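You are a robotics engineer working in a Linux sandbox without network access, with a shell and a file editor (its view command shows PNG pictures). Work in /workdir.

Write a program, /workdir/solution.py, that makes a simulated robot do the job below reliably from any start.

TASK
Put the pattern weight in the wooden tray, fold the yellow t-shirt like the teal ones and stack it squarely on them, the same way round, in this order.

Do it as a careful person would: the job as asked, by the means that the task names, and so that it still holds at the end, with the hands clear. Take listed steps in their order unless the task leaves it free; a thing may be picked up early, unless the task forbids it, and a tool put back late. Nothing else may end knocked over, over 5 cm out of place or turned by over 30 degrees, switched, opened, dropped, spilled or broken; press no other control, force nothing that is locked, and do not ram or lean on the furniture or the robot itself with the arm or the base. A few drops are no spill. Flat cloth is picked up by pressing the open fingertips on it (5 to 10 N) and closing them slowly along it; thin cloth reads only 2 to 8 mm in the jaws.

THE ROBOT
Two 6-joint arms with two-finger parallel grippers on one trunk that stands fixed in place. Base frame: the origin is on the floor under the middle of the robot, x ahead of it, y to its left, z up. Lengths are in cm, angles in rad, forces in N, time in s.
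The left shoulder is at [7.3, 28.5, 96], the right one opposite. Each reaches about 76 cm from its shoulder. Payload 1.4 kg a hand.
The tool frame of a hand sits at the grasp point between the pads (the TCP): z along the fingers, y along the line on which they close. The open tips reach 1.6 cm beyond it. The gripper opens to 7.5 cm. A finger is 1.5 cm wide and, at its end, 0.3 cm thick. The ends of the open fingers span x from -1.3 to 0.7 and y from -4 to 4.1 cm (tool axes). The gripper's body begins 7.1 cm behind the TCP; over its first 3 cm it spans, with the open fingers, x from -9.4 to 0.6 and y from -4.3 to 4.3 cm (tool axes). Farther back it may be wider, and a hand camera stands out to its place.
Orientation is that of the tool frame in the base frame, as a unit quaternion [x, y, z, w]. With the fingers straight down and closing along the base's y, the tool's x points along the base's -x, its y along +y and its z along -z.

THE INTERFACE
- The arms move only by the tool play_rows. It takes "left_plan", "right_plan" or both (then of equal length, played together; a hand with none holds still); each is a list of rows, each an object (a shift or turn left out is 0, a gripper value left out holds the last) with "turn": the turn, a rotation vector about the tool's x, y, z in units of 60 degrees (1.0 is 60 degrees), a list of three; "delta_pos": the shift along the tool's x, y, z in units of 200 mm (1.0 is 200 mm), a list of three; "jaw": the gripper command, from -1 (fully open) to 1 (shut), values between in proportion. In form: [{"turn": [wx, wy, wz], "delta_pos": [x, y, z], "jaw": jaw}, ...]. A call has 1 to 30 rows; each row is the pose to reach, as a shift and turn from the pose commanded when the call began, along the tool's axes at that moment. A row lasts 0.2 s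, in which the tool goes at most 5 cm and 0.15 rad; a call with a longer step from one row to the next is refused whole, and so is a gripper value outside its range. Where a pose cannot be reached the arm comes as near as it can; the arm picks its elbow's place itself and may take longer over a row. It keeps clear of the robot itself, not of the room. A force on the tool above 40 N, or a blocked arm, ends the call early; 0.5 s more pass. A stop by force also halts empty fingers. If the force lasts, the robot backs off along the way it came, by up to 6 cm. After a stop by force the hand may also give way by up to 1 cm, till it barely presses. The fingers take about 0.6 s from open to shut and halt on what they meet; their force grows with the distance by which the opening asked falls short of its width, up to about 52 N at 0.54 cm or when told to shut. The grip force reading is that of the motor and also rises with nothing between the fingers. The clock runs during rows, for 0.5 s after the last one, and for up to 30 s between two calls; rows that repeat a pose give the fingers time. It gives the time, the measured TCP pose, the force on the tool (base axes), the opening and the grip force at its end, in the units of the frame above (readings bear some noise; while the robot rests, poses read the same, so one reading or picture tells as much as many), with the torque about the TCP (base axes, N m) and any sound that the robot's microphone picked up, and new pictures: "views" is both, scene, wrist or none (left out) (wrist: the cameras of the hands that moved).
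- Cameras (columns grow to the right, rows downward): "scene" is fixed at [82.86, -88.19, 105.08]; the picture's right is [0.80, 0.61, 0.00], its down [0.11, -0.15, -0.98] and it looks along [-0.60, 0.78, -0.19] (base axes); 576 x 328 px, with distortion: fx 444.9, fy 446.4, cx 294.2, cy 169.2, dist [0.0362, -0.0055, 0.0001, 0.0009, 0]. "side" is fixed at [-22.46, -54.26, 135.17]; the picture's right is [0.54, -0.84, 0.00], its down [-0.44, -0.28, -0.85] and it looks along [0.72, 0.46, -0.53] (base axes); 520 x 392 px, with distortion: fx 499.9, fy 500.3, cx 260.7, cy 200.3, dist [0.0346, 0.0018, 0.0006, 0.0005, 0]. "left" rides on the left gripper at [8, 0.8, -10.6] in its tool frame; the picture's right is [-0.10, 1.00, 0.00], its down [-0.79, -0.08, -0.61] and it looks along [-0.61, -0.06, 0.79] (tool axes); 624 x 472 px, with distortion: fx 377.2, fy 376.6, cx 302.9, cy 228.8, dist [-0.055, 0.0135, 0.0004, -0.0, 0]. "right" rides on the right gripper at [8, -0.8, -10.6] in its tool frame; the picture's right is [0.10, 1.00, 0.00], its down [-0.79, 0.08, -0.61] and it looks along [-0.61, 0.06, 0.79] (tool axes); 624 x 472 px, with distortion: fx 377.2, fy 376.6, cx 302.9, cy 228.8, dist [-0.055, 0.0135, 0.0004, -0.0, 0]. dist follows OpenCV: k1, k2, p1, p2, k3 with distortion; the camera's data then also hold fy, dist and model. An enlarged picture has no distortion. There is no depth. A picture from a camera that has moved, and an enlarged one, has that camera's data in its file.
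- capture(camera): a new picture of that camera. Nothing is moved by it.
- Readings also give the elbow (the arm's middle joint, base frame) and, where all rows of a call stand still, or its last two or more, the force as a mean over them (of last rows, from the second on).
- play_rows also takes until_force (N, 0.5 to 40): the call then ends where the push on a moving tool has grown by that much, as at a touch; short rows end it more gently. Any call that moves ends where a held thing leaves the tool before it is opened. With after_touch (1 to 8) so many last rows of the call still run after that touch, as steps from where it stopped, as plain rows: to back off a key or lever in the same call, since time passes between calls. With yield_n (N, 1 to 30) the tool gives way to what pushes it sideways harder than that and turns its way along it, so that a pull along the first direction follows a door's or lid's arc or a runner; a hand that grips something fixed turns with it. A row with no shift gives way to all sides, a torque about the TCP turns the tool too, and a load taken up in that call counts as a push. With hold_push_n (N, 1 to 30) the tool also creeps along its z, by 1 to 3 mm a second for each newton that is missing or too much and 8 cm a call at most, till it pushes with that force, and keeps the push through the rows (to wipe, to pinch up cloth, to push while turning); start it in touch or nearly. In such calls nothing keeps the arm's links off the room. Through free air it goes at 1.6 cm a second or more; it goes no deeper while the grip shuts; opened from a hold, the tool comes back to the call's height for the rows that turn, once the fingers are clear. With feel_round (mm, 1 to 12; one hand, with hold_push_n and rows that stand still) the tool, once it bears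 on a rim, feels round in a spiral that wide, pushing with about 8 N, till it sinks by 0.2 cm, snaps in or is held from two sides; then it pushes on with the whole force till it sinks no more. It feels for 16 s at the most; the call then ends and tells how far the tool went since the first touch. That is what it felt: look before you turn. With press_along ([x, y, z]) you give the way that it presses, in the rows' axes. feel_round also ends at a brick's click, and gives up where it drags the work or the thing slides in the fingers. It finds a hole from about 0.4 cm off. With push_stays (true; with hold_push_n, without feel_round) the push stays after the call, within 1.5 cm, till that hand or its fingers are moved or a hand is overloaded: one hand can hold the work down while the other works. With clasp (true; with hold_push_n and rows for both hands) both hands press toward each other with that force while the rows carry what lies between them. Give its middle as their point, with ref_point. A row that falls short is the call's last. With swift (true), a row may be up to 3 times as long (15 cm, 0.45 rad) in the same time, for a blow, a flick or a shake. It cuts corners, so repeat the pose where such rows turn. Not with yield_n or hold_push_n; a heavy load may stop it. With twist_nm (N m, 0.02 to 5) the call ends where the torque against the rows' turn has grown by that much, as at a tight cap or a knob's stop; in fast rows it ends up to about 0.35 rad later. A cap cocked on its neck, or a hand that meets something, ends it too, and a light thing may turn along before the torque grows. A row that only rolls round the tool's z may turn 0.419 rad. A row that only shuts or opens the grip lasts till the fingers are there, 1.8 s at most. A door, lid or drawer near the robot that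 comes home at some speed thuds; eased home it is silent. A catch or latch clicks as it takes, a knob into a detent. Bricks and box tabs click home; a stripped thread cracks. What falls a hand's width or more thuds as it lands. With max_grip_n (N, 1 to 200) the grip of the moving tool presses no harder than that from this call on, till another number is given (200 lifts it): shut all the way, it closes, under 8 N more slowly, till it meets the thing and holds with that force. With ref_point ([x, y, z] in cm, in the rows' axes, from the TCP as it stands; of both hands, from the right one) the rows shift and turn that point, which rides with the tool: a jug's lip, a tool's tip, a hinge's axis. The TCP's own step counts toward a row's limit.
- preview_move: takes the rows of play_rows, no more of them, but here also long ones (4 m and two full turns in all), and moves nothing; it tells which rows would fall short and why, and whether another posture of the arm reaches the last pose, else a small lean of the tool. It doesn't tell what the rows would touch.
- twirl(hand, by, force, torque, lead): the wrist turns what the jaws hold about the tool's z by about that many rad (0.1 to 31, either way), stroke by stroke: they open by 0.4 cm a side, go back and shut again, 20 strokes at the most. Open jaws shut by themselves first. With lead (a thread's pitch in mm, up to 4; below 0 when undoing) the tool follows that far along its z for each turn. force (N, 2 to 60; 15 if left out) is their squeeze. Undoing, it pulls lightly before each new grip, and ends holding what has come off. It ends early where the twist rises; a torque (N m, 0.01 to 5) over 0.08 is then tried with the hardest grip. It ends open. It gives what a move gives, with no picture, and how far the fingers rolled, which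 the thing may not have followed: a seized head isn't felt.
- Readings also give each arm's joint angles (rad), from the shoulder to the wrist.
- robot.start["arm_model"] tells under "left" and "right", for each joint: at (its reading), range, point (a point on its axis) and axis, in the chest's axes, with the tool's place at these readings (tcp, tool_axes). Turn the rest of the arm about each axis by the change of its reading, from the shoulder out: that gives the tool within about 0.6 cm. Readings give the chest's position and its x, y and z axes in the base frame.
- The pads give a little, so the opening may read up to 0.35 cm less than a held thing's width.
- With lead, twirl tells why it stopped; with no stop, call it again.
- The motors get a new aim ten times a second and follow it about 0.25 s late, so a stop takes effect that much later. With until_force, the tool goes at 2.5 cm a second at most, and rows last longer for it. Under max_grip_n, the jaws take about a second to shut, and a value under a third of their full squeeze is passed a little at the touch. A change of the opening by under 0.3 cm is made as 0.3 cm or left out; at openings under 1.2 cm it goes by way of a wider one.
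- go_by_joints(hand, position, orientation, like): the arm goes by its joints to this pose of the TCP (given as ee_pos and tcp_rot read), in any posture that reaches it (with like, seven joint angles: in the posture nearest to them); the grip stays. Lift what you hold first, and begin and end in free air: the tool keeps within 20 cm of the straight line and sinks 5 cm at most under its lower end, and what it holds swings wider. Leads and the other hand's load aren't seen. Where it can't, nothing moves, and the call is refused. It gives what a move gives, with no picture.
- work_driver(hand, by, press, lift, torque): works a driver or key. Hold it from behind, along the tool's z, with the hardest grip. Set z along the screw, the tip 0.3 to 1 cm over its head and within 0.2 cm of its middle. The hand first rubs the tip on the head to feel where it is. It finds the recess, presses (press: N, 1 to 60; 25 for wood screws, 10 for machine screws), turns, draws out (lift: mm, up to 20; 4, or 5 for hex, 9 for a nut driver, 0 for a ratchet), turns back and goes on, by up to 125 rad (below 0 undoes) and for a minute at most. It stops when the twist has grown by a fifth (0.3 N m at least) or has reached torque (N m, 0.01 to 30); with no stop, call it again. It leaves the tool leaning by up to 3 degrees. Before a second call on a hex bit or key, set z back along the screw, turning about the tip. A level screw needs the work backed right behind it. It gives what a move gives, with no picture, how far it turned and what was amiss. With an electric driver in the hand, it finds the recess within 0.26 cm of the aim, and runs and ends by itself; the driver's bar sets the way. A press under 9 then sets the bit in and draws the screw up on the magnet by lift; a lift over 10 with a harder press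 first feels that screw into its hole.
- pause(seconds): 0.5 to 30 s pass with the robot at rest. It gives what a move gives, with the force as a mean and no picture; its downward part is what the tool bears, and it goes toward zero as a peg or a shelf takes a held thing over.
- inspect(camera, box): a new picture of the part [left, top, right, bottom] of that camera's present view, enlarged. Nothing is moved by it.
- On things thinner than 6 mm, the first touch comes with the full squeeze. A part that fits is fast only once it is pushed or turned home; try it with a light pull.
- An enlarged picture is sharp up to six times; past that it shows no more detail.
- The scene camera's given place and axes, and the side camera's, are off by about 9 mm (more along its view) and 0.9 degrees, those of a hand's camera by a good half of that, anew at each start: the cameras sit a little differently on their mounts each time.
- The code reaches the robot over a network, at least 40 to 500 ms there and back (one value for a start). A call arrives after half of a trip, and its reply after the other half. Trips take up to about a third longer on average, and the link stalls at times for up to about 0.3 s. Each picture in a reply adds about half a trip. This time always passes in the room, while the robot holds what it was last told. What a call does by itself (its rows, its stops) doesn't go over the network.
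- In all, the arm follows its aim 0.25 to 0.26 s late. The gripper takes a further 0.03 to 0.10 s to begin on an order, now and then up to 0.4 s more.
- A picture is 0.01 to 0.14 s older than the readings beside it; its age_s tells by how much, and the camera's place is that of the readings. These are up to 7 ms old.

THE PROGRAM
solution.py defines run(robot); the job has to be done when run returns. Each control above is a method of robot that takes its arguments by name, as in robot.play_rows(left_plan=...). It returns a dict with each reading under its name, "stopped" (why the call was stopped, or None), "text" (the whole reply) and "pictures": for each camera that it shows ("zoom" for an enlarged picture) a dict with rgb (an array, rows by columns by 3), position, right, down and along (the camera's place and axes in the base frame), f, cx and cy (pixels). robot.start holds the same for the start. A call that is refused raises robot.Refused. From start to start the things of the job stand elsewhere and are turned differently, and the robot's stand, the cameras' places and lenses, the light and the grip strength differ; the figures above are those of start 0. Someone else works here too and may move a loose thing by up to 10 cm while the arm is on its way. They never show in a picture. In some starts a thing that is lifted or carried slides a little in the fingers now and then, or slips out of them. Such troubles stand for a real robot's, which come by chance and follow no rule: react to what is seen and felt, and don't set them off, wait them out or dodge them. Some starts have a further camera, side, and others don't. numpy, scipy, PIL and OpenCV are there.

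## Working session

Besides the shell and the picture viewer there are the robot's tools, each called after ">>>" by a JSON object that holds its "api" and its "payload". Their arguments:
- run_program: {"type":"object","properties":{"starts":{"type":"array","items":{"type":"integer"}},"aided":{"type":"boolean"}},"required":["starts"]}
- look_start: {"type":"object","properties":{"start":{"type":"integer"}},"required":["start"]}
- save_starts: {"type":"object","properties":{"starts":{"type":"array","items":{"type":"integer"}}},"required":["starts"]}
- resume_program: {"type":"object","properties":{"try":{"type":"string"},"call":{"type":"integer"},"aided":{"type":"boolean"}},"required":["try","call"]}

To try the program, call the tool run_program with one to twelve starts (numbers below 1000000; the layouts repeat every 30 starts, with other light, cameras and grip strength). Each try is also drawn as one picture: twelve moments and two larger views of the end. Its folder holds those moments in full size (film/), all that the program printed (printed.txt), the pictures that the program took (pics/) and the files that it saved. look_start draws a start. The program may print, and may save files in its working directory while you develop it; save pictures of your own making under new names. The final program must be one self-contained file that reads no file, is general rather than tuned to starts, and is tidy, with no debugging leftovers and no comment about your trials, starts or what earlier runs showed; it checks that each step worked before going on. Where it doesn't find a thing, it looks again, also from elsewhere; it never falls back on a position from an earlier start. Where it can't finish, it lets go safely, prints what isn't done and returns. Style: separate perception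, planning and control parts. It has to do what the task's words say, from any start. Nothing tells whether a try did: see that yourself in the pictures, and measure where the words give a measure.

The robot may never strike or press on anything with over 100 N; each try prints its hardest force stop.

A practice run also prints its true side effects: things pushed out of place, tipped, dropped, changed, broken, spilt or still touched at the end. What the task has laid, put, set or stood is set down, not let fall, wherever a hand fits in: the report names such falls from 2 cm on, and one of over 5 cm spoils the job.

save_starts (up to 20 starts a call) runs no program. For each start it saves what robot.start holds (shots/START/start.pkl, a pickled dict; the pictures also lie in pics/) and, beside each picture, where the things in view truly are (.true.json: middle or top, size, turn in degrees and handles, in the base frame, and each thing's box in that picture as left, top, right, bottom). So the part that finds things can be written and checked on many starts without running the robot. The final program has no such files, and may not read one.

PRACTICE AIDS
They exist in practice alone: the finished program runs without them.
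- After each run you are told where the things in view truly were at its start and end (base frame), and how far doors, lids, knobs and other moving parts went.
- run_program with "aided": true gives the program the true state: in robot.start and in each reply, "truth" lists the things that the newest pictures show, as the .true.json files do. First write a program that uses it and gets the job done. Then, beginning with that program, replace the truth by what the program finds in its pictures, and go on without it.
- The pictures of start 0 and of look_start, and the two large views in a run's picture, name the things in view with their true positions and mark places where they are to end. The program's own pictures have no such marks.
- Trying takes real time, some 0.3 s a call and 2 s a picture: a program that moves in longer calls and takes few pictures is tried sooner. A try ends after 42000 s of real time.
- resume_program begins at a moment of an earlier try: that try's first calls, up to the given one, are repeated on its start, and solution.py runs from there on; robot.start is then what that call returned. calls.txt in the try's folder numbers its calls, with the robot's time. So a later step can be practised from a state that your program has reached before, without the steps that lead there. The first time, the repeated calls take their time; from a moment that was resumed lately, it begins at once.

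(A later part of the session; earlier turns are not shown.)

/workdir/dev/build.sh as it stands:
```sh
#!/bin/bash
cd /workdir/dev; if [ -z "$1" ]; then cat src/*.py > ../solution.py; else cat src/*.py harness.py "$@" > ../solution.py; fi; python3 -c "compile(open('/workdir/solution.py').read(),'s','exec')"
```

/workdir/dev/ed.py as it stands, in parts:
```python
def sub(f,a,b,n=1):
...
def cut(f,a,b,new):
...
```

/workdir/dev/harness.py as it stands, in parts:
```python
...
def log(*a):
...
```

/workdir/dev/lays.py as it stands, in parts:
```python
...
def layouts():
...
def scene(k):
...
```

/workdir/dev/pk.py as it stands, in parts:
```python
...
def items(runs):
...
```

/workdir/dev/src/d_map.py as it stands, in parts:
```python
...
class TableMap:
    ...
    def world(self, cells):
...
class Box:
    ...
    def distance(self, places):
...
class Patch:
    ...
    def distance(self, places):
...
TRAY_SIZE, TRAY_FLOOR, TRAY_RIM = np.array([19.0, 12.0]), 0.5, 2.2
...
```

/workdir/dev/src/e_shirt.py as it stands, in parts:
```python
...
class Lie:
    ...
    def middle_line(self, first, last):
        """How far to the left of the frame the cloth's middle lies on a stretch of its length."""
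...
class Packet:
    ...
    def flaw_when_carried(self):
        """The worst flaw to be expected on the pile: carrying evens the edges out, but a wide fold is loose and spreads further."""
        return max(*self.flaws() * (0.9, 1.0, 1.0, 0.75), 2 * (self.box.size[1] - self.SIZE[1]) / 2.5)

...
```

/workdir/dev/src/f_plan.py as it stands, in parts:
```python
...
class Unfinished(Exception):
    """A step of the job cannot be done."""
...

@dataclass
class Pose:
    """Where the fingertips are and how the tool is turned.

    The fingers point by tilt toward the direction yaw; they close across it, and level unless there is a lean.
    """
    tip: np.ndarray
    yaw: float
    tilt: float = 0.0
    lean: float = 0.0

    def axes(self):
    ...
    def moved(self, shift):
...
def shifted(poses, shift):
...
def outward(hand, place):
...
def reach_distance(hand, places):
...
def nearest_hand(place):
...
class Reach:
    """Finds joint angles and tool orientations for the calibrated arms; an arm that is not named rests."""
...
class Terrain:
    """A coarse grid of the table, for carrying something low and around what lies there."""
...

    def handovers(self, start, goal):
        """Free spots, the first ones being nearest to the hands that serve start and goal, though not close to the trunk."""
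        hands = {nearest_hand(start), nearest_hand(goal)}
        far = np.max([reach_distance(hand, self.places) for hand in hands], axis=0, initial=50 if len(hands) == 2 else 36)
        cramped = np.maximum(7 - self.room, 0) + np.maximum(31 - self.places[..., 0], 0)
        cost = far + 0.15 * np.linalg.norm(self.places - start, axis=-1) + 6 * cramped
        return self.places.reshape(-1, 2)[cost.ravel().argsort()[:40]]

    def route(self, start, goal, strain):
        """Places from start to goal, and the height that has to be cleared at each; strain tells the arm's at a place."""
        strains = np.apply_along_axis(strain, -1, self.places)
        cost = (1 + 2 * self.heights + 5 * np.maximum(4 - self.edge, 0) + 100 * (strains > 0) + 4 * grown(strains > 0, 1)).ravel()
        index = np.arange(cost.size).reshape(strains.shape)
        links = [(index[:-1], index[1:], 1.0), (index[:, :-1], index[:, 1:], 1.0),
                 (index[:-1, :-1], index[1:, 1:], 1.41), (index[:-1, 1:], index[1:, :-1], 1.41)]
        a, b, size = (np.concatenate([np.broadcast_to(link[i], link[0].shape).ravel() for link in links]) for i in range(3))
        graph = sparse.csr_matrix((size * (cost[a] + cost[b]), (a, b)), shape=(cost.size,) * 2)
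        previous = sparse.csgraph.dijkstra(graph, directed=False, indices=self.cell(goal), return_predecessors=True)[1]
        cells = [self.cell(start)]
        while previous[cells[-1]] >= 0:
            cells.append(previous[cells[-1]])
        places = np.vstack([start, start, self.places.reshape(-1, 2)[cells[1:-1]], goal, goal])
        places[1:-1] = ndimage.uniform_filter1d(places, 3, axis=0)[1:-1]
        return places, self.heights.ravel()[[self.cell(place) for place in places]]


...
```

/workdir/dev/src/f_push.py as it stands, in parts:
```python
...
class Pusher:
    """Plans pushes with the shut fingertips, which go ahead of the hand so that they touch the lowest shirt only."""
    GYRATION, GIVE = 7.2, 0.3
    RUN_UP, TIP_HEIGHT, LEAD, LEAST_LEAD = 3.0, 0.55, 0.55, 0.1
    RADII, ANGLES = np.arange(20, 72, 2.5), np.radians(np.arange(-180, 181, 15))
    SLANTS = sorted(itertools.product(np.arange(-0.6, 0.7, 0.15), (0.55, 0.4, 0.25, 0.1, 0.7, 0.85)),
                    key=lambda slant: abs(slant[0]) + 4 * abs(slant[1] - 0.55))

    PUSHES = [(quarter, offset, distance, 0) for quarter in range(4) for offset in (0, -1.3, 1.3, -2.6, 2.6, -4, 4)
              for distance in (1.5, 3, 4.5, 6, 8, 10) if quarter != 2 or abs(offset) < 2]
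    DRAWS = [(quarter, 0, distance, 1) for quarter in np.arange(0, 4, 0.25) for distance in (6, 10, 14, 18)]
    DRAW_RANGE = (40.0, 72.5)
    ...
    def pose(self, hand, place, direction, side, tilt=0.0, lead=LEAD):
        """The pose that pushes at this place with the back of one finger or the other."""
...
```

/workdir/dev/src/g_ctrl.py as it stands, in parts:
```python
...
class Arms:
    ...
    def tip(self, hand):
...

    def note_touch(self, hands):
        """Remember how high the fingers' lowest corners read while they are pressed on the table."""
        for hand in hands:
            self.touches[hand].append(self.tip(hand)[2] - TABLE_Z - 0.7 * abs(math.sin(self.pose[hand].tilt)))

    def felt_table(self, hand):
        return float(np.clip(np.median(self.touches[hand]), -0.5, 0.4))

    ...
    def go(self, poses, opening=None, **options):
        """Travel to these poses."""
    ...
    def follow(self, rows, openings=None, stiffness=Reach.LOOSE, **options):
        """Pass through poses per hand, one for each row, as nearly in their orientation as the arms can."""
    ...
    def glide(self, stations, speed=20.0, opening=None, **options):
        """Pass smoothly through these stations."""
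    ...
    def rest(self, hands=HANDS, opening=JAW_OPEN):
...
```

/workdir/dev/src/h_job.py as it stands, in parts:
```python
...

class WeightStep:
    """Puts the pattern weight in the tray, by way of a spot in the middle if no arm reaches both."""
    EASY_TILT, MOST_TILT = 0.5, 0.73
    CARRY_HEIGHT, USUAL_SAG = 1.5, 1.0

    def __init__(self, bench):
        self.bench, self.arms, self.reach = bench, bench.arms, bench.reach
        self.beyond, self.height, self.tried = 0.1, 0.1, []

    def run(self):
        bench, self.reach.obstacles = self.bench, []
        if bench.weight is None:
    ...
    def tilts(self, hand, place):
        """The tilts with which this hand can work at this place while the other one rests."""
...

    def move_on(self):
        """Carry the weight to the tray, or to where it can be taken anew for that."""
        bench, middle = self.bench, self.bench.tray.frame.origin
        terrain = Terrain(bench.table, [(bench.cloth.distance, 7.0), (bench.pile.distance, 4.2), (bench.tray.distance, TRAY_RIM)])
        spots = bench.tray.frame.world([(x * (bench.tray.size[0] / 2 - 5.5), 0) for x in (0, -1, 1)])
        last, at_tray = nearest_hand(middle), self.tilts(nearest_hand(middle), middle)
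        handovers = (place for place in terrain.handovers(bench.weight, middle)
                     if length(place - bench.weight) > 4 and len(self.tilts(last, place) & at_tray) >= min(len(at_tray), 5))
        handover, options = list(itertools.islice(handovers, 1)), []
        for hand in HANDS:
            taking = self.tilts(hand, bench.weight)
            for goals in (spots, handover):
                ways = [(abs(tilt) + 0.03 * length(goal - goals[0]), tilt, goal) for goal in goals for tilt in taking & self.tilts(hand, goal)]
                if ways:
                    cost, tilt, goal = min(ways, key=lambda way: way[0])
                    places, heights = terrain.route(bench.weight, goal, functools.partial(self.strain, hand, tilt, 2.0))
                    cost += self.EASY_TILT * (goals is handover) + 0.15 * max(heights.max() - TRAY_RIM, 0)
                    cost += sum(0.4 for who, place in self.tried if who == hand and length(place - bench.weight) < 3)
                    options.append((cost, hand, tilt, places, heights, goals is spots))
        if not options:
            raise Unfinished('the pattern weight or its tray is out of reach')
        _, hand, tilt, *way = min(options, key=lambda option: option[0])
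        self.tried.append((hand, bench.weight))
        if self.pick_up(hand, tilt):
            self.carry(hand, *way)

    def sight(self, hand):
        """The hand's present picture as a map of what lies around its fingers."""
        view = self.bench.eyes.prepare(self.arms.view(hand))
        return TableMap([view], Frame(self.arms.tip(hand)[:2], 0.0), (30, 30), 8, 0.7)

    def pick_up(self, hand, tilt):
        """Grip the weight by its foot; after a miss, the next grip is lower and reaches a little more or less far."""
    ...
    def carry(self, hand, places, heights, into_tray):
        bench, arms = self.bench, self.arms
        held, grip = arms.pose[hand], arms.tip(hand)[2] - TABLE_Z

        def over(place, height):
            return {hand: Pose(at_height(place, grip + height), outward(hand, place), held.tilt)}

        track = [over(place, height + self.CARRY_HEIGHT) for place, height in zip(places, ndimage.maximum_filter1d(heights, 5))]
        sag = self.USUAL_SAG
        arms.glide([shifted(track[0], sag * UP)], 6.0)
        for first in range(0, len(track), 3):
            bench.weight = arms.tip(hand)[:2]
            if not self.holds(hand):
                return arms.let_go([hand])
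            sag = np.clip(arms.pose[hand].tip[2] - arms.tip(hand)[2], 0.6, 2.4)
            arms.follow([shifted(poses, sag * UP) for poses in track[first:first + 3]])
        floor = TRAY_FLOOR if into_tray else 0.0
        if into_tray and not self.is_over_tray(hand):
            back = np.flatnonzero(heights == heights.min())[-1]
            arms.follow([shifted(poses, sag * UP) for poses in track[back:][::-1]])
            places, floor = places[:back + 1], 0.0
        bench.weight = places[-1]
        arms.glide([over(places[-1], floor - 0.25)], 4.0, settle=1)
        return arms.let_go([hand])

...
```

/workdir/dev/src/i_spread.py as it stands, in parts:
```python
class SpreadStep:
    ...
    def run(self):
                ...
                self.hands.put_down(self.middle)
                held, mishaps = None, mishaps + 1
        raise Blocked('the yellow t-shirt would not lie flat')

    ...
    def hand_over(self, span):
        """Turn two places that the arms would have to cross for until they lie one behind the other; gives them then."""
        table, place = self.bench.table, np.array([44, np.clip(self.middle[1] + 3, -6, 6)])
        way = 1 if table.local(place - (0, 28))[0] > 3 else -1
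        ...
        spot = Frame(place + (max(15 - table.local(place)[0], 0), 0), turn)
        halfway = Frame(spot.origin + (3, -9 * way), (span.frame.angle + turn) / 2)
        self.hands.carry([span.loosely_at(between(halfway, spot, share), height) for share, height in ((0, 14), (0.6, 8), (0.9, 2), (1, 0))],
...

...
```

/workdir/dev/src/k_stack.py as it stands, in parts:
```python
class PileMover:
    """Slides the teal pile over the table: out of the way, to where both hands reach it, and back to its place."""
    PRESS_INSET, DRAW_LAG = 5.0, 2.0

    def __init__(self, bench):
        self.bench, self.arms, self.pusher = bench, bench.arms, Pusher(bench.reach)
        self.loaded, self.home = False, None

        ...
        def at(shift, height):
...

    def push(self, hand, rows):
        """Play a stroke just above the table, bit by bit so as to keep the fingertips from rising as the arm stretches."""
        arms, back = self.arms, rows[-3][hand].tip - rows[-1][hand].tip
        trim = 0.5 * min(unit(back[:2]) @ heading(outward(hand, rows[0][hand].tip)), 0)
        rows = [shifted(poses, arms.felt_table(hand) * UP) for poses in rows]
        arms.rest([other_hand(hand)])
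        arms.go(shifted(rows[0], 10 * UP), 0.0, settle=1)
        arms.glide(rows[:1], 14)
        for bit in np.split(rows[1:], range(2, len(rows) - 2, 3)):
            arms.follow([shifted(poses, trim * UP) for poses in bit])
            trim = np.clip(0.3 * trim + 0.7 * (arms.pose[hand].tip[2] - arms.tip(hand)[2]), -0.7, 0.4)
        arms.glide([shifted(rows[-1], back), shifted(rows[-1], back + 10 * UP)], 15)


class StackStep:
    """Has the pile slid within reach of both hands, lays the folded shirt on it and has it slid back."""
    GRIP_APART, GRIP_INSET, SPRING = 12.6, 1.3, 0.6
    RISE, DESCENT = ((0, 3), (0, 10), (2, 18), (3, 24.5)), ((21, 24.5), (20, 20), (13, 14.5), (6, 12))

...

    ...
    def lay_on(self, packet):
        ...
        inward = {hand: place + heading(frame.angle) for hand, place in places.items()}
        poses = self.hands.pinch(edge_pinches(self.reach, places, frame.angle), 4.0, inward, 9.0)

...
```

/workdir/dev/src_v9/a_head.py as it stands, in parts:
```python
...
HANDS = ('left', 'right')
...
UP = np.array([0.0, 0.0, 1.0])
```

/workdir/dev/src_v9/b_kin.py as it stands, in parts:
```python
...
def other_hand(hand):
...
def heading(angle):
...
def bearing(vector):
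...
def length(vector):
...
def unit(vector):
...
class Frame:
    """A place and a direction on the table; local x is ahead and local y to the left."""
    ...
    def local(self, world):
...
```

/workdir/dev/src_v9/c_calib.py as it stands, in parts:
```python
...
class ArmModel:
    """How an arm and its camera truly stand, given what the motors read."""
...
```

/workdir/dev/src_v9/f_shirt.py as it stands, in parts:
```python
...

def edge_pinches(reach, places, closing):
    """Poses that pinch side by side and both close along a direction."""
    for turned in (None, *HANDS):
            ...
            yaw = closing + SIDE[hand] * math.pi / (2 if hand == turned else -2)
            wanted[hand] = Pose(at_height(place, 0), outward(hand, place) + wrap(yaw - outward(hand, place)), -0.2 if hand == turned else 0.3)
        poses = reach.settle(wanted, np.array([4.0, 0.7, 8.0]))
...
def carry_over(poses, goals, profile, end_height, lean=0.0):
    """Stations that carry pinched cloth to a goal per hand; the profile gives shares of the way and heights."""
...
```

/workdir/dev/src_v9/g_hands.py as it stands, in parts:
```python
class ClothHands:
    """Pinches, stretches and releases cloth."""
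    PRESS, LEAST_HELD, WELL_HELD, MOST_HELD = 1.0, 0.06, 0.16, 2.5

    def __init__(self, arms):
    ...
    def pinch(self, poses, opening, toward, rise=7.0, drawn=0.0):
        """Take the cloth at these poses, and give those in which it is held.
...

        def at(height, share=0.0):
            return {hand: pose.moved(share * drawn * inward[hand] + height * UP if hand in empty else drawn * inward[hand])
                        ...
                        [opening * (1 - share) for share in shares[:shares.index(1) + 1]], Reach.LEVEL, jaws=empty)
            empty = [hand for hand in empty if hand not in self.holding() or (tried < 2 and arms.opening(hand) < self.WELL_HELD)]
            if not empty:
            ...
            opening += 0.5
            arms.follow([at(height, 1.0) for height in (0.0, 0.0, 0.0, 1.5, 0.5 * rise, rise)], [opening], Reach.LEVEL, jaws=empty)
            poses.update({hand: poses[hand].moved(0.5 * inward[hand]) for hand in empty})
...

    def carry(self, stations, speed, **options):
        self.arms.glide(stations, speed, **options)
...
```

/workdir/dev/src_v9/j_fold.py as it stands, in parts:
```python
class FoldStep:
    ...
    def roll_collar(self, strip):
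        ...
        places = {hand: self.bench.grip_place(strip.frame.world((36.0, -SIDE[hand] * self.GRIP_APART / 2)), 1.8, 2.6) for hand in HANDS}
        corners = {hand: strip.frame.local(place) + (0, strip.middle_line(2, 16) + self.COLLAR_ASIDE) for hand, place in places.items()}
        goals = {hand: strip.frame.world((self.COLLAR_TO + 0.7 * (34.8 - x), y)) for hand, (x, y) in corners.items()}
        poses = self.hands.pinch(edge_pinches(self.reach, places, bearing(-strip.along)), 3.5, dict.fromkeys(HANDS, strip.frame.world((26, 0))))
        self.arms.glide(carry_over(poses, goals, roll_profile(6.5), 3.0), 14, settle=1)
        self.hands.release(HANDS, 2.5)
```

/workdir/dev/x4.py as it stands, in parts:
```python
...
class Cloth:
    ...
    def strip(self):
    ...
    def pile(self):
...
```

```bash
cd /workdir/dev; cat lib.py | head -8; cat > t45.py <<'EOF'
from lays import *
import types,time
rng=np.random.default_rng(int(sys.argv[1]));shake=float(sys.argv[2])
for k in range(int(sys.argv[3]),30,2):
    T=layouts()[k]
    try: table,tray,pile=scene(k)
    except KeyError:
        T['folded teal t-shirt']=dict(centre=[68,2],yaw=0);layouts=lambda L={**layouts(),k:T}:L
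        import lays;lays.layouts=layouts;table,tray,pile=scene(k)
    c=np.array(T['yellow t-shirt']['centre'][:2]);w0=np.array(T['pattern weight']['centre'][:2])
    while True:
        w=w0+shake*heading(rng.uniform(0,7))
        if length(w-c)>13 and table.local(w)[0]>3 and pile.distance(w)>3 or shake==0: break
    b=types.SimpleNamespace(table=table,tray=tray,pile=pile,weight=w,arms=None,reach=Reach({h:ArmModel(h) for h in HANDS}),cloth=types.SimpleNamespace(distance=lambda P:np.linalg.norm(P-c,axis=-1)-11))
    S=WeightStep(b);out=[];t0=time.time()
    S.pick_up=lambda h,t:out.append('%s%.0f'%(h[0],math.degrees(t))) or True
    def carry(h,P,H,into): b.weight=P[-1];out.append('%s h%.1f x%.0f'%('TRAY' if into else P[-1].round(),H.max(),P[:,0].min()))
    S.carry=carry
    try:
        for i in range(4):
            S.move_on()
            if 'TRAY' in out[-1]: break
    except Unfinished: out.append('FAIL')
    print(k,w.round(),*out,'%.0fs'%(time.time()-t0),flush=True)
EOF
./build.sh y7.py; (OMP_NUM_THREADS=1 python3 t45.py 0 0 0 > /tmp/a0; OMP_NUM_THREADS=1 python3 t45.py 1 9 0 > /tmp/b0) & (OMP_NUM_THREADS=1 python3 t45.py 0 0 1 > /tmp/a1;  OMP_NUM_THREADS=1 python3 t45.py 2 9 1 > /tmp/b1); wait; paste <(cat /tmp/a0 /tmp/a1 | sort -n) <(cat /tmp/b0 /tmp/b1 | sort -n)
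```

```text
import glob as _g,pickle,time,json,sys,os
for _f in sorted(_g.glob('/workdir/dev/src/*.py')): exec(compile(open(_f).read(),_f,'exec'))
np.set_printoptions(precision=2,suppress=True,linewidth=170)
from mont import mont
def save(im,n='m'): cv2.imwrite(f'/workdir/tmp/{n}.png',im)
0 [ 53. -35.] r0 [36. -6.] h1.2 x34 l0 TRAY h2.2 x36 2s	0 [ 45. -39.] r0 [36. -6.] h1.2 x34 l0 TRAY h2.2 x36 2s
1 [ 48. -25.] r0 [32.  2.] h6.1 x28 l0 TRAY h2.2 x32 2s	1 [ 55. -30.] r3 [32.  2.] h0.0 x28 l0 TRAY h2.2 x32 2s
2 [ 37. -20.] l25 TRAY h2.2 x34 1s	2 [ 32. -13.] l6 TRAY h2.2 x32 1s
3 [ 44. -28.] r0 [ 32. -12.] h0.0 x32 l5 TRAY h2.2 x32 2s	3 [ 52. -23.] r0 [ 32. -12.] h7.0 x32 l5 TRAY h2.2 x32 2s
4 [57. 31.] l8 [36. 12.] h0.0 x36 l0 [32. 14.] h1.0 x32 l0 [36. 12.] h1.0 x32 r16 [32. 14.] h1.0 x32 3s	4 [65. 27.] l25 [36. 12.] h0.0 x36 l0 [32. 14.] h1.0 x32 l0 [36. 12.] h1.0 x32 r16 [32. 14.] h1.0 x32 3s
5 [ 50. -23.] r0 [40.  2.] h0.2 x38 l5 TRAY h2.2 x40 1s	5 [ 46. -31.] r0 [40.  2.] h0.2 x38 l5 TRAY h2.2 x40 1s
6 [49. -9.] l23 TRAY h2.2 x36 1s	6 [40. -7.] l6 TRAY h2.2 x36 1s
7 [ 28. -26.] r-2 [ 32. -18.] h1.0 x28 r0 [ 36. -20.] h1.0 x32 r0 [ 32. -18.] h1.0 x32 r0 [ 36. -20.] h1.0 x32 4s	7 [ 31. -34.] r0 [ 32. -18.] h1.0 x31 r0 [ 36. -20.] h1.0 x32 r0 [ 32. -18.] h1.0 x32 r0 [ 36. -20.] h1.0 x32 3s
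8 [ 53. -32.] r22 TRAY h2.2 x44 1s	8 [ 46. -38.] r22 TRAY h2.2 x44 1s
9 [ 27. -25.] l25 TRAY h7.0 x27 1s	9 [ 36. -22.] r24 TRAY h7.0 x35 1s
10 [ 38. -27.] r6 [36. 10.] h4.9 x22 l0 TRAY h2.2 x34 2s	10 [ 46. -25.] r6 [36. 10.] h4.9 x22 l0 TRAY h2.2 x34 1s
11 [ 48. -23.] r2 [36.  8.] h7.0 x32 l0 TRAY h2.2 x36 2s	11 [ 47. -32.] r41 TRAY h4.2 x46 1s
12 [ 35. -22.] l25 TRAY h2.2 x32 1s	12 [ 39. -30.] r0 [ 32. -12.] h0.0 x32 l5 TRAY h2.2 x32 2s
13 [ 40. -22.] r0 [40.  2.] h0.0 x38 l0 TRAY h2.2 x38 2s	13 [ 44. -14.] l24 TRAY h7.0 x38 1s
14 [ 53. -24.] r2 [36.  8.] h1.6 x32 l0 TRAY h2.2 x36 2s	14 [ 45. -29.] r2 [36.  8.] h1.6 x32 l0 TRAY h2.2 x36 2s
15 [ 38. -26.] r0 [32.  4.] h7.0 x28 l0 TRAY h2.2 x32 3s	15 [ 29. -24.] l25 TRAY h7.0 x28 1s
16 [ 35. -23.] l29 TRAY h7.0 x32 1s	16 [ 42. -30.] r9 [36. 12.] h7.0 x32 l0 TRAY h2.2 x36 1s
17 [ 33. -20.] r2 [44.  0.] h7.0 x28 l2 [40. -2.] h1.5 x40 l2 [44.  0.] h1.5 x40 r2 [40. -2.] h1.5 x40 4s	17 [ 33. -29.] r2 [44.  0.] h3.7 x28 l2 [40. -2.] h1.5 x40 l2 [44.  0.] h1.5 x40 r2 [40. -2.] h1.5 x40 4s
18 [ 49. -39.] r0 [ 36. -10.] h2.0 x34 l6 TRAY h2.2 x36 2s	18 [ 45. -31.] r0 [ 36. -10.] h7.0 x34 l6 TRAY h2.2 x36 2s
19 [ 58. -26.] r10 [32.  8.] h2.6 x28 l0 TRAY h2.2 x32 2s	19 [ 49. -24.] r0 [32.  8.] h0.0 x26 l0 TRAY h2.2 x32 2s
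20 [ 39. -33.] r24 TRAY h2.2 x35 1s	20 [ 30. -34.] r0 [ 32. -26.] h0.8 x30 l31 TRAY h7.0 x32 1s
21 [ 31. -17.] l13 TRAY h2.2 x30 1s	21 [ 29. -26.] l28 TRAY h2.2 x28 1s
22 [ 58. -28.] r9 [32. -4.] h1.4 x30 l0 TRAY h2.2 x32 2s	22 [ 63. -21.] r31 TRAY h4.6 x32 1s
23 [35.  9.] l0 [38.  6.] h2.8 x34 l0 [34.  8.] h0.0 x34 r1 [38.  6.] h0.0 x34 r1 [34.  8.] h0.0 x34 4s	23 [43. 13.] l-8 TRAY h7.0 x16 1s
24 [ 42. -24.] r0 [ 32. -20.] h0.0 x32 r1 [32. 10.] h0.7 x24 l0 TRAY h2.2 x32 3s	24 [ 34. -21.] r1 [32. 10.] h1.1 x24 l0 TRAY h2.2 x32 2s
25 [ 36. -33.] r0 [ 32. -12.] h0.0 x32 l5 TRAY h2.2 x32 2s	25 [ 37. -42.] r0 [ 32. -12.] h0.0 x32 l5 TRAY h2.2 x32 2s
26 [ 38. -26.] r0 [ 36. -10.] h0.7 x36 l6 TRAY h2.2 x32 3s	26 [ 39. -17.] l22 TRAY h2.2 x32 1s
27 [ 42. -14.] l19 TRAY h2.2 x40 1s	27 [44. -5.] l9 TRAY h2.2 x40 1s
28 [ 57. -39.] r30 TRAY h2.2 x38 1s	28 [ 54. -30.] r1 [ 36. -10.] h0.2 x36 l6 TRAY h2.2 x36 2s
29 [ 55. -31.] r3 [ 36. -10.] h0.0 x36 l6 TRAY h2.2 x36 2s	29 [ 48. -25.] r0 [ 36. -10.] h0.0 x36 l6 TRAY h2.2 x36 2s
```

```bash
cd /workdir/dev; cat > /tmp/e5.py <<'EOF'
from ed import *
cut('f_plan.py','    def handovers(','    def route(','''    def handovers(self, start, goal):
        """Some free spots that are near to the hands that serve start and goal, though not close to the trunk."""
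        hands = {nearest_hand(start), nearest_hand(goal)}
        far = np.max([reach_distance(hand, self.places) for hand in hands], axis=0, initial=50 if len(hands) == 2 else 36)
        cramped = np.maximum(7 - self.room, 0) + np.maximum(31 - self.places[..., 0], 0)
        cost, spots = far + 0.15 * np.linalg.norm(self.places - start, axis=-1) + 6 * cramped + 100 * (self.room < 4.5), []
        for _ in range(5):
            spots.append(self.places.reshape(-1, 2)[cost.argmin()])
            cost[np.linalg.norm(self.places - spots[-1], axis=-1) < 8] = np.inf
        return spots

''')
sub('h_job.py','''class WeightStep:''','''@dataclass
class Leg:
    """One hand's way with the weight: how awkward it is, the tool's tilt, and the places with the heights to be cleared there."""
    cost: float
    hand: str
    tilt: float
    places: np.ndarray
    heights: np.ndarray


class WeightStep:''')
sub('h_job.py',"    EASY_TILT, MOST_TILT = 0.5, 0.73\n    CARRY_HEIGHT, USUAL_SAG = 1.5, 1.0","    MOST_TILT, CARRY_HEIGHT, USUAL_SAG = 0.73, 1.5, 1.0")
cut('h_job.py','    def move_on(','    def sight(','''    def leg(self, terrain, start, goals):
        """The easiest way from the start to one of these goals, or None; a hand that has failed there is less welcome."""
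        legs = []
        for hand in HANDS:
            taking = self.tilts(hand, start)
            ways = [(abs(tilt) + 0.03 * length(goal - goals[0]), tilt, goal) for goal in goals for tilt in taking & self.tilts(hand, goal)]
            if ways:
                cost, tilt, goal = min(ways, key=lambda way: way[0])
                places, heights = terrain.route(start, goal, functools.partial(self.strain, hand, tilt, 2.0))
                failures = sum(who == hand and length(place - start) < 3 for who, place in self.tried)
                legs.append(Leg(cost + 0.15 * max(heights.max() - TRAY_RIM, 0) + 0.4 * (1 + failures), hand, tilt, places, heights))
        return min(legs, key=lambda leg: leg.cost, default=None)

    def move_on(self):
        """Carry the weight to the tray, or to where it can be taken anew for that."""
        bench = self.bench
        terrain = Terrain(bench.table, [(bench.cloth.distance, 7.0), (bench.pile.distance, 4.2), (bench.tray.distance, TRAY_RIM)])
        spots = bench.tray.frame.world([(x * (bench.tray.size[0] / 2 - 5.5), 0) for x in (0, -1, 1)])
        plans = [[self.leg(terrain, bench.weight, spots)]]
        plans += [[self.leg(terrain, bench.weight, [place]), self.leg(terrain, place, spots)] for place in terrain.handovers(bench.weight, spots[0])]
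        plan = min(filter(all, plans), key=lambda legs: sum(leg.cost for leg in legs), default=None)
        if plan is None:
            raise Unfinished('the pattern weight or its tray is out of reach')
        leg = plan[0]
        self.tried.append((leg.hand, bench.weight))
        if self.pick_up(leg.hand, leg.tilt):
            self.carry(leg.hand, leg.places, leg.heights, len(plan) == 1)

''')
EOF
PYTHONPATH=. python3 /tmp/e5.py; export OMP_NUM_THREADS=1; (python3 t45.py 0 0 0 > /tmp/a0; python3 t45.py 1 9 0 > /tmp/b0) & (python3 t45.py 0 0 1 > /tmp/a1;  python3 t45.py 2 9 1 > /tmp/b1); wait; paste <(cat /tmp/a0 /tmp/a1 | sort -n) <(cat /tmp/b0 /tmp/b1 | sort -n) | tr -d '[]'
```

```text
0  53. -35. r0 36. -6. h1.2 x34 l0 TRAY h2.2 x36 12s	0  45. -39. r0 36. -6. h1.2 x34 l0 TRAY h2.2 x36 12s
1  48. -25. r0 32.  2. h6.1 x28 l0 TRAY h2.2 x32 10s	1  55. -30. r3 32.  2. h0.0 x28 l0 TRAY h2.2 x32 10s
2  37. -20. r0 36. -4. h0.0 x34 l0 TRAY h2.2 x36 13s	2  32. -13. l6 TRAY h2.2 x32 6s
3  44. -28. r0 32. -4. h0.0 x32 l0 TRAY h2.2 x32 12s	3  52. -23. r0 32. -4. h7.0 x32 l0 TRAY h2.2 x32 11s
4 57. 31. l8 36. 50. h0.5 x36 l-8 TRAY h2.2 x16 7s	4 65. 27. l25 36. 50. h0.5 x36 l-8 TRAY h2.2 x16 7s
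5  50. -23. r0 40.  2. h0.2 x38 l5 TRAY h2.2 x40 8s	5  46. -31. r0 40.  2. h0.2 x38 l5 TRAY h2.2 x40 8s
6 49. -9. l23 TRAY h2.2 x36 5s	6 40. -7. l6 TRAY h2.2 x36 5s
7  28. -26. l26 TRAY h3.4 x28 5s	7  31. -34. r0  32. -26. h1.0 x31 l31 TRAY h2.2 x32 8s
8  53. -32. r22 TRAY h2.2 x44 5s	8  46. -38. r22 TRAY h2.2 x44 5s
9  27. -25. r-5  40. -26. h0.0 x27 r24 TRAY h2.2 x35 12s	9  36. -22. r24 TRAY h7.0 x35 6s
10  38. -27. r6 36. 10. h4.9 x22 l0 TRAY h2.2 x34 9s	10  46. -25. r6 36. 10. h4.9 x22 l0 TRAY h2.2 x34 8s
11  48. -23. r2 36.  8. h7.0 x32 l0 TRAY h2.2 x36 10s	11  47. -32. r41 TRAY h4.2 x46 5s
12  35. -22. r0 34. -4. h0.3 x32 l0 TRAY h2.2 x34 13s	12  39. -30. r0 34. -4. h0.3 x32 l0 TRAY h2.2 x34 11s
13  40. -22. r0 40.  2. h0.0 x38 l0 TRAY h2.2 x38 11s	13  44. -14. l24 TRAY h7.0 x38 6s
14  53. -24. r2 36.  8. h1.6 x32 l0 TRAY h2.2 x36 10s	14  45. -29. r2 36.  8. h1.6 x32 l0 TRAY h2.2 x36 10s
15  38. -26. r0 32.  4. h7.0 x28 l0 TRAY h2.2 x32 12s	15  29. -24. r0 32.  4. h7.0 x28 l0 TRAY h2.2 x32 10s
16  35. -23. l29 TRAY h7.0 x32 5s	16  42. -30. r9 36. 12. h7.0 x32 l0 TRAY h2.2 x36 8s
17  33. -20. l32 TRAY h7.0 x28 5s	17  33. -29. l40 TRAY h3.7 x28 5s
18  49. -39. r0 36.  2. h2.0 x34 l0 TRAY h2.2 x36 10s	18  45. -31. r0 36.  2. h7.0 x34 l0 TRAY h2.2 x36 10s
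19  58. -26. r10 32.  8. h2.6 x28 l0 TRAY h2.2 x32 9s	19  49. -24. r0 32.  8. h0.0 x26 l0 TRAY h2.2 x32 9s
20  39. -33. r24 TRAY h2.2 x35 5s	20  30. -34. r0 32.  6. h3.3 x22 l0 TRAY h3.3 x32 8s
21  31. -17. l13 TRAY h2.2 x30 5s	21  29. -26. r0 32.  8. h0.8 x29 l0 TRAY h2.2 x32 9s
22  58. -28. r9 32. -4. h1.4 x30 l0 TRAY h2.2 x32 11s	22  63. -21. r31 TRAY h4.6 x32 4s
23 35.  9. l-8 TRAY h7.0 x16 4s	23 43. 13. l-8 TRAY h7.0 x16 4s
24  42. -24. r1 32. 10. h0.7 x24 l0 TRAY h2.2 x32 11s	24  34. -21. r1 32. 10. h1.1 x24 l0 TRAY h2.2 x32 11s
25  36. -33. r0 34. -4. h0.0 x34 l0 TRAY h2.2 x34 12s	25  37. -42. r0 34. -4. h0.0 x34 l0 TRAY h2.2 x34 12s
26  38. -26. r0 34. -2. h2.4 x32 l0 TRAY h2.4 x32 13s	26  39. -17. l22 TRAY h2.2 x32 7s
27  42. -14. l19 TRAY h2.2 x40 5s	27 44. -5. l9 TRAY h2.2 x40 5s
28  57. -39. r30 TRAY h2.2 x38 5s	28  54. -30. r1 40. -2. h0.2 x38 l0 TRAY h2.2 x40 11s
29  55. -31. r3 34. -2. h0.0 x34 l0 TRAY h2.2 x34 12s	29  48. -25. r0 36.  2. h0.0 x36 l0 TRAY h2.2 x36 9s
```

```bash
cd /workdir/dev; cat > t46.py <<'EOF'
import re,glob,sys,numpy as np
R=[]
for run in sys.argv[1:]:
  for d in sorted(glob.glob(f'../runs/{run}_start*')):
    L=open(d+'/log.txt').read().split('\n');P=lambda l:{h:(np.array(p.split(),float),np.array(e.split(),float),np.array(F.split(),float),float(w)) for h,p,e,F,w in re.findall(r'\|([lr]) \[([^\]]*)\] e\[([^\]]*)\] F\[([^\]]*)\] w([\d.]+)',l)}
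    for i,l in enumerate(L):
        if 'pinch/go/travel' in l and 'pinch/pinch/follow' in L[i+1] and 'pinch/pinch/follow' in L[i+2]:
            a,b=P(L[i+1]),P(L[i+2])
            for h in a: R.append((np.hypot(a[h][0][0]-6,a[h][0][1]-(30 if h=='l' else -30)),a[h][0][2],a[h][1][2],a[h][2][2],b[h][2][2],b[h][3]))
R=np.array(R);np.set_printoptions(precision=1,suppress=True)
for lo,hi in((0,24),(24,28),(28,32),(32,36),(36,42),(42,50),(50,58),(58,80)):
    m=(R[:,0]>=lo)&(R[:,0]<hi)
    if m.any(): print(lo,m.sum(),'z',np.percentile(R[m,1],[3,50,97]),'F',np.percentile(R[m,3],[3,50,90,100]),'Fclosed',np.percentile(R[m,4],[3,50,90,100]),'miss %.2f'%(R[m,5]<0.16).mean())
for lo,hi in((-9,1),(1,3),(3,6),(6,9),(9,13),(13,18),(18,50)):
    m=(R[:,3]>=lo)&(R[:,3]<hi);print(lo,m.sum(),'miss %.2f'%(R[m,5]<0.16).mean())
EOF
python3 t46.py 042 044 045
```

```text
0 4 z [0.1 0.2 0.2] F [15.3 18.  22.2 24. ] Fclosed [12.1 13.  16.5 18. ] miss 0.00
24 21 z [-0.9 -0.1  0.3] F [ 5.6 14.  19.  24. ] Fclosed [ 1.2  8.  12.  16. ] miss 0.05
28 51 z [-1.  -0.3  0.2] F [ 3. 10. 14. 18.] Fclosed [ 0.  7. 10. 12.] miss 0.02
32 73 z [-1.  -0.1  4.2] F [ 3.  8. 12. 17.] Fclosed [ 1.  7. 10. 14.] miss 0.03
36 131 z [-0.8 -0.1  0.6] F [ 2.9  7.  10.  14. ] Fclosed [ 1.  6.  7. 12.] miss 0.02
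42 172 z [-0.8  0.   0.9] F [ 2.  6.  8. 19.] Fclosed [ 1.  4.  6. 19.] miss 0.02
50 195 z [-0.9  0.   1. ] F [ 1.  5.  7. 10.] Fclosed [1. 4. 6. 8.] miss 0.03
58 166 z [-1.   0.2  1. ] F [2. 4. 6. 8.] Fclosed [1. 3. 5. 9.] miss 0.08
-9 2 miss 0.00
1 72 miss 0.21
3 303 miss 0.03
6 291 miss 0.01
9 106 miss 0.01
13 29 miss 0.03
18 10 miss 0.10
```

```bash
cd /workdir/dev; cat > /tmp/e6.py <<'EOF'
from ed import *
sub('g_ctrl.py','''    def note_touch(self''','''    def lag(self, hand):
        """From where the fingertips have got to, to where they were sent."""
        return self.pose[hand].tip - self.tip(hand)

    def bearing_force(self, hand):
        return self.reply[hand + '_ft_force'][2]

    def note_touch(self''')
sub('h_job.py',"np.clip(arms.pose[hand].tip[2] - arms.tip(hand)[2], 0.6, 2.4)","np.clip(arms.lag(hand)[2], 0.6, 2.4)")
cut('g_hands.py','        def at(height, share=0.0):','            empty = [hand for hand in empty if','''        def at(height, pressing=0.0, shut=0.0):
            return {hand: pose.moved(shut * drawn * inward[hand] + (height - pressing * depths[hand]) * UP if hand in empty
                                     else drawn * inward[hand]) for hand, pose in poses.items()}

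        for tried in range(5):
            depths = {hand: (self.DEPTH + 0.1 * tried) * min(reach_distance(hand, poses[hand].tip) / 34, 1) for hand in empty}
            descent = [at(height) for height in (0.75 * rise, 0.3 * rise + 1.6, 2.6, 1.6, 0.9, 0.4)]
            arms.follow(descent + [at(0.0, share) for share in (0.1, 0.55, 1, 1)], stiffness=Reach.LEVEL)
            arms.note_touch(empty)
            depths = {hand: depth + self.lacking_depth(hand) for hand, depth in depths.items()}
            arms.follow([at(0.0, 1.2 - 0.2 * (i % 2), share) for i, share in enumerate(shares)],
                        [opening * (1 - share) for share in shares[:shares.index(1) + 1]], Reach.LEVEL, jaws=empty)
''')
sub('g_hands.py',"[at(height, 1.0) for height in","[at(height, 0.0, 1.0) for height in")
sub('g_hands.py',"    PRESS, LEAST_HELD, WELL_HELD, MOST_HELD = 1.0, 0.06, 0.16, 2.5\n","    DEPTH, FORCES = 1.0, (4.5, 10.0)\n    LEAST_HELD, WELL_HELD, MOST_HELD = 0.06, 0.16, 2.5\n")
sub('g_hands.py','''    def carry(self, stations''','''    def lacking_depth(self, hand):
        """How much deeper a hand that bears on the cloth is to be sent, so that it presses neither too lightly nor too hard."""
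        force, give = max(self.arms.bearing_force(hand), 1.0), max(-self.arms.lag(hand)[2], 0.5)
        return min(give * (np.clip(force, *self.FORCES) / force - 1), 0.5)

    def carry(self, stations''')
# roll
sub('f_shirt.py','''def edge_pinches(reach, places, closing):
    """Poses that pinch side by side and both close along a direction."""''','''def edge_pinches(reach, places, closing, tilt):
    """Poses that pinch side by side, tilted toward each other, and both close along a direction."""''')
sub('f_shirt.py',"-0.2 if hand == turned else 0.3)","-0.2 if hand == turned else tilt)")
sub('k_stack.py',"edge_pinches(self.reach, places, frame.angle)","edge_pinches(self.reach, places, frame.angle, 0.38)")
cut('j_fold.py',"        corners = {hand: strip.frame.local(place)","        self.arms.glide(carry_over(poses, goals, roll_profile","""        poses = edge_pinches(self.reach, places, bearing(-strip.along), 0.55)
        poses = self.hands.pinch(poses, 3.5, {hand: place - strip.along for hand, place in places.items()})
        slid = np.mean([-self.arms.lag(hand)[:2] @ strip.across for hand in HANDS])
        aside = strip.middle_line(2, 16) + slid + self.COLLAR_ASIDE
        corners = {hand: strip.frame.local(pose.tip[:2]) for hand, pose in poses.items()}
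        goals = {hand: strip.frame.world((self.COLLAR_TO + 0.7 * (34.8 - x), y + aside)) for hand, (x, y) in corners.items()}
""")
# push
cut('k_stack.py','    def push(self','class StackStep','''    def push(self, hand, rows):
        """Play a stroke just above the table, bit by bit so as to keep that height; if the tips catch, the next one is higher."""
        arms, back = self.arms, rows[-3][hand].tip - rows[-1][hand].tip
        trim = self.STRETCH_RISE * min(unit(back[:2]) @ heading(outward(hand, rows[0][hand].tip)), 0)
        rows = [shifted(poses, (arms.felt_table(hand) + self.raised[hand]) * UP) for poses in rows]
        arms.rest([other_hand(hand)])
        arms.go(shifted(rows[0], 10 * UP), 0.0, settle=1)
        arms.glide([shifted(rows[0], -trim * UP)], 14)
        for bit in np.split(rows[1:], range(2, len(rows) - 2, 3)):
            arms.follow([shifted(poses, trim * UP) for poses in bit])
            if arms.bearing_force(hand) > 10:
                back, self.raised[hand] = -arms.lag(hand) + UP, self.raised[hand] + 0.4
                break
            trim = np.clip(0.3 * trim + 0.7 * arms.lag(hand)[2], -0.7, 0.4)
        arms.glide([shifted(arms.poses([hand]), back + height * UP) for height in (0, 10)], 15)


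''')
sub('k_stack.py',"PRESS_INSET, DRAW_LAG = 5.0, 2.0","PRESS_INSET, DRAW_LAG, STRETCH_RISE = 5.0, 2.0, 0.35")
sub('k_stack.py',"self.loaded, self.home = False, None","self.loaded, self.home, self.raised = False, None, dict.fromkeys(HANDS, 0.0)")
sub('f_push.py',"= 3.0, 0.55, 0.55, 0.1","= 3.0, 0.6, 0.55, 0.1")
sub('g_ctrl.py',"-0.5, 0.4))","-0.3, 0.2))")
# spread
sub('i_spread.py',"held, mishaps = None, mishaps + 1","held, mishaps = None if mishaps else held, mishaps + 1")
cut('i_spread.py',"        table, place = self.bench.table, np.array([44","        halfway = Frame(","""        table, trail = self.bench.table, -span.frame.local(self.bench.cloth.middle)[0]
        if abs(trail) > 10 and abs(span.frame.angle) > 0.7:
            place, way = np.array([44, np.clip(span.frame.origin[1], -12, 12)]), np.sign(trail * span.frame.angle)
        else:
            place = np.array([44, np.clip(self.middle[1] + 3, -6, 6)])
            way = 1 if table.local(place - (0, 28))[0] > 3 else -1
        turn = math.copysign(1.45, way * trail)
        spot = Frame(place + (max(15 - table.local(place)[0], 0), 0), turn)
""")
sub('e_shirt.py',"(0.9, 1.0, 1.0, 0.75)","(0.65, 1.0, 1.0, 0.7)")
sub('e_shirt.py',"carrying evens the edges out, but","carrying shakes the far end out, but")
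EOF
PYTHONPATH=. python3 /tmp/e6.py; grep -B3 "BLOCKED" ../runs/045_start{160,168,167,185,188}/log.txt | grep -vE "^--|force" | sed 's/^[^ ]*start//; s/log.txt.//' | cut -c1-210
```

```text
160/151 t362 +2.6 R916 pinch/pinch/follow |l [57.3 13.8 -1.2] e[-0.2 -0.  -0. ] F[-3  1  2] w5.01 |r [57.7 -9.2 -0.8] e[ 0.  -0.5  0.4] F[-1 -1  2] w4.99 g9 
160/152 t363 +1.4 R929 pinch/pinch/follow |l [57.3 13.7 -1.3] e[-0.2 -0.1 -0.1] F[ 3 -1  1] w0.37 |r [57.6 -9.2 -1.1] e[-0.1 -0.5  0.1] F[0 0 1] w0.14 g9 
160/153 t365 +1.7 R943 carry/glide/follow |l [57.4 13.4  4.8] e[-0.1 -0.4 -0.2] F[-2  1 -1] w0.37 |r [58.1 -9.   4.6] e[ 0.3 -0.3 -0.4] F[ 1  0 -2] w0.00 g8 
160/BLOCKED the cloth has left a hand lay_again/carry/binit
160/616 t1514 +2.6 R5443 pinch/pinch/follow |l [60.   3.4 -1. ] e[-0.3 -0.1  0.4] F[1 0 2] w6.00 |r [ 57.5 -14.3   0.4] e[0.4 0.4 0.4] F[3 1 0] w0.28 g6 
160/617 t1516 +1.4 R5451 pinch/pinch/follow |l [60.   3.4 -1.1] e[-0.3 -0.1  0.3] F[-4  1  1] w0.00 |r [ 57.5 -14.3   0.4] e[0.4 0.4 0.4] F[ 4  2 -1] w0.28 g6 
160/618 t1518 +1.8 R5465 pinch/pinch/follow |l [61.   2.9 10.8] e[ 0.7 -0.6  0.8] F[0 0 0] w6.51 |r [ 57.5 -14.3   0.4] e[0.4 0.4 0.4] F[ 4  2 -1] w0.28 g6 
160/BLOCKED a hand has not caught the cloth pinch/pinch/binit
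160/636 t1560 +2.6 R5612 pinch/pinch/follow |l [59.9  3.8 -1.2] e[-0.3 -0.1  0.1] F[-1  1  1] w5.52 |r [ 57.1 -14.1   1. ] e[0.6 0.2 1. ] F[-4 -1 -1] w0.30 g6 
160/637 t1562 +1.4 R5622 pinch/pinch/follow |l [59.9  3.8 -1.1] e[-0.3 -0.1  0.2] F[2 0 1] w1.52 |r [ 57.1 -14.1   1. ] e[0.6 0.2 1. ] F[-5 -1  0] w0.30 g6 
160/638 t1563 +1.4 R5632 carry/glide/follow |l [60.2  3.8  4.7] e[-0.  -0.1 -0.3] F[-2  2 -2] w0.00 |r [ 57.2 -14.1   5.4] e[0.7 0.1 0.4] F[ 3  1 -2] w0.30 g6 
160/BLOCKED the cloth has left a hand lay_again/carry/binit
168/325 t907 +1.5 R2662 push/push/follow |r [ 38.8 -53.7  -0.5] e[-5.2  2.7 -0.8] F[-22   8  22] w0.00 
168/326 t908 +1.5 R2663 push/push/follow |r [ 39.  -53.6  -0.5] e[-8.2  4.  -1.1] F[-25   8  26] w0.00 
168/410 t1149 +3.3 R3681 carry/glide/follow |l [19.2 -9.6 42.1] e[-0.4 -0.6  0.8] F[ 0 -1 -3] w0.29 |r [ 22.2 -26.3  41.6] e[-0.5  0.5  0.3] F[0 4 1] w0.26 g13 
168/411 t1150 +1.6 R3701 carry/glide/follow |l [19.5 -8.8 42.1] e[ 0.2 -1.5  0.8] F[ 3 -8  5] w0.32 |r [ 22.7 -26.8  41.3] e[-0.2  1.7 -0. ] F[-2  7 -3] w0.26 g14 
168/412 t1154 +3.7 R3733 carry/glide/follow |l [50.3 -5.9 15.2] e[-13.8  -5.   15.2] F[-1  1  0] w0.29 |r [ 49.7 -21.9  12.5] e[-17.7  -2.7  12.5] F[-5 -1  0] w0.26 g10  left hand out of reach, approached as fa
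168/BLOCKED a pose is out of reach glide/follow/binit
168/LIE False [69.5 -8. ] 192 42 0.99 cr 0.149 nk 0.003 [array([24.8, 15.5]), array([28.8, 14.4])]
168/PINCH {'l': (array([64.2,  0.7]), array([-34,  37,  -3])), 'r': (array([35.2, -2.8]), array([60, 34,  0]))}
168/524 t1475 +4.1 R4840 pinch/go/travel |l [64.1 -0.  10.1] e[-0.1 -0.7  0.1] F[-6  4 -1] w4.00 |r [34.7 -3.   9.4] e[-0.5 -0.3 -0.6] F[0 1 3] w4.00 g9 
168/BLOCKED [[64.0, 1.0, 73.0], [35.0, -3.0, 73.0]] is out of reach follow/track/binit
167/104 t258 +4.1 R804 carry/glide/follow |l [52.9 -2.5  1. ] e[ 1.  -1.1  1. ] F[-7  4  0] w0.26 |r [ 66.8 -19.4   0.7] e[-0.4  0.2  0.7] F[-3 -1  4] w0.30 g9 
167/105 t260 +1.6 R817 lay/release/jaws |l [52.6 -2.4  0.5] e[ 0.6 -1.   0.5] F[-4  3 -1] w3.95 |r [ 67.5 -19.3   0.7] e[0.3 0.3 0.7] F[ 4 -1  4] w4.00 g9 
167/106 t261 +1.0 R824 shift/glide/follow |l [52.6 -2.5  0.6] e[ 0.7 -1.  -9.4] F[-4  3 -1] w3.95 |r [ 66.  -19.5   1. ] e[-1.1  0.1 -9. ] F[ 2 -1 -2] w4.00 g9  left hand out of reach, approached as far as the 
167/BLOCKED a pose is out of reach glide/follow/binit
185/403 t994 +2.6 R3796 pinch/pinch/follow |l [67.7  4.3  1.3] e[ 1.2 -0.3  2.7] F[-8  4  5] w6.02 |r [ 35.6 -16.3  -0.1] e[-0.2  0.7 -0.1] F[ 0 -1 -1] w0.36 g12 
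185/404 t996 +1.9 R3812 pinch/pinch/follow |l [67.5  4.3  0. ] e[ 0.9 -0.3  1.4] F[-6  4  2] w0.00 |r [ 35.6 -16.3  -0.1] e[-0.2  0.7 -0.1] F[ 0  0 -1] w0.36 g12 
185/405 t998 +1.9 R3831 pinch/pinch/follow |l [67.1  4.2 10.6] e[ 0.6 -0.4  0.6] F[-1  0  0] w6.44 |r [ 35.6 -16.3  -0.1] e[-0.2  0.7 -0.1] F[ 0  0 -1] w0.36 g12 
185/BLOCKED a hand has not caught the cloth pinch/pinch/binit
188/283 t754 +1.8 R2596 push/glide/follow |r [ 33.9 -31.2  -0.3] e[-0.9 -0.4 -0.3] F[1 0 1] w0.00 
188/284 t756 +1.1 R2596 push/push/follow |r [ 34.6 -31.2  -0.6] e[-2.   0.8 -0.3] F[-15  10  20] w0.00 
188/365 t956 +2.8 R3408 pinch/pinch/follow |l [23.8 -4.4  3.2] e[ 0.1 -0.3  3.2] F[ 0 -1 -2] w0.18 |r [ 45.1 -19.5   1.1] e[ 0.  -0.1  2.5] F[ 1 -1  1] w6.03 g7 
188/366 t957 +1.5 R3424 pinch/pinch/follow |l [23.8 -4.4  3.2] e[ 0.1 -0.3  3.2] F[-1 -1 -2] w0.18 |r [ 44.9 -19.5   0.9] e[-0.1 -0.1  2.3] F[-1 -1  0] w0.00 g7 
188/367 t959 +1.9 R3445 pinch/pinch/follow |l [23.8 -4.4  3.2] e[ 0.1 -0.3  3.2] F[ 0 -2 -3] w0.18 |r [ 46.1 -19.1  12.6] e[1.1 0.3 2.6] F[ 1 -1  0] w6.51 g9 
188/BLOCKED a hand has not caught the cloth pinch/pinch/binit
```

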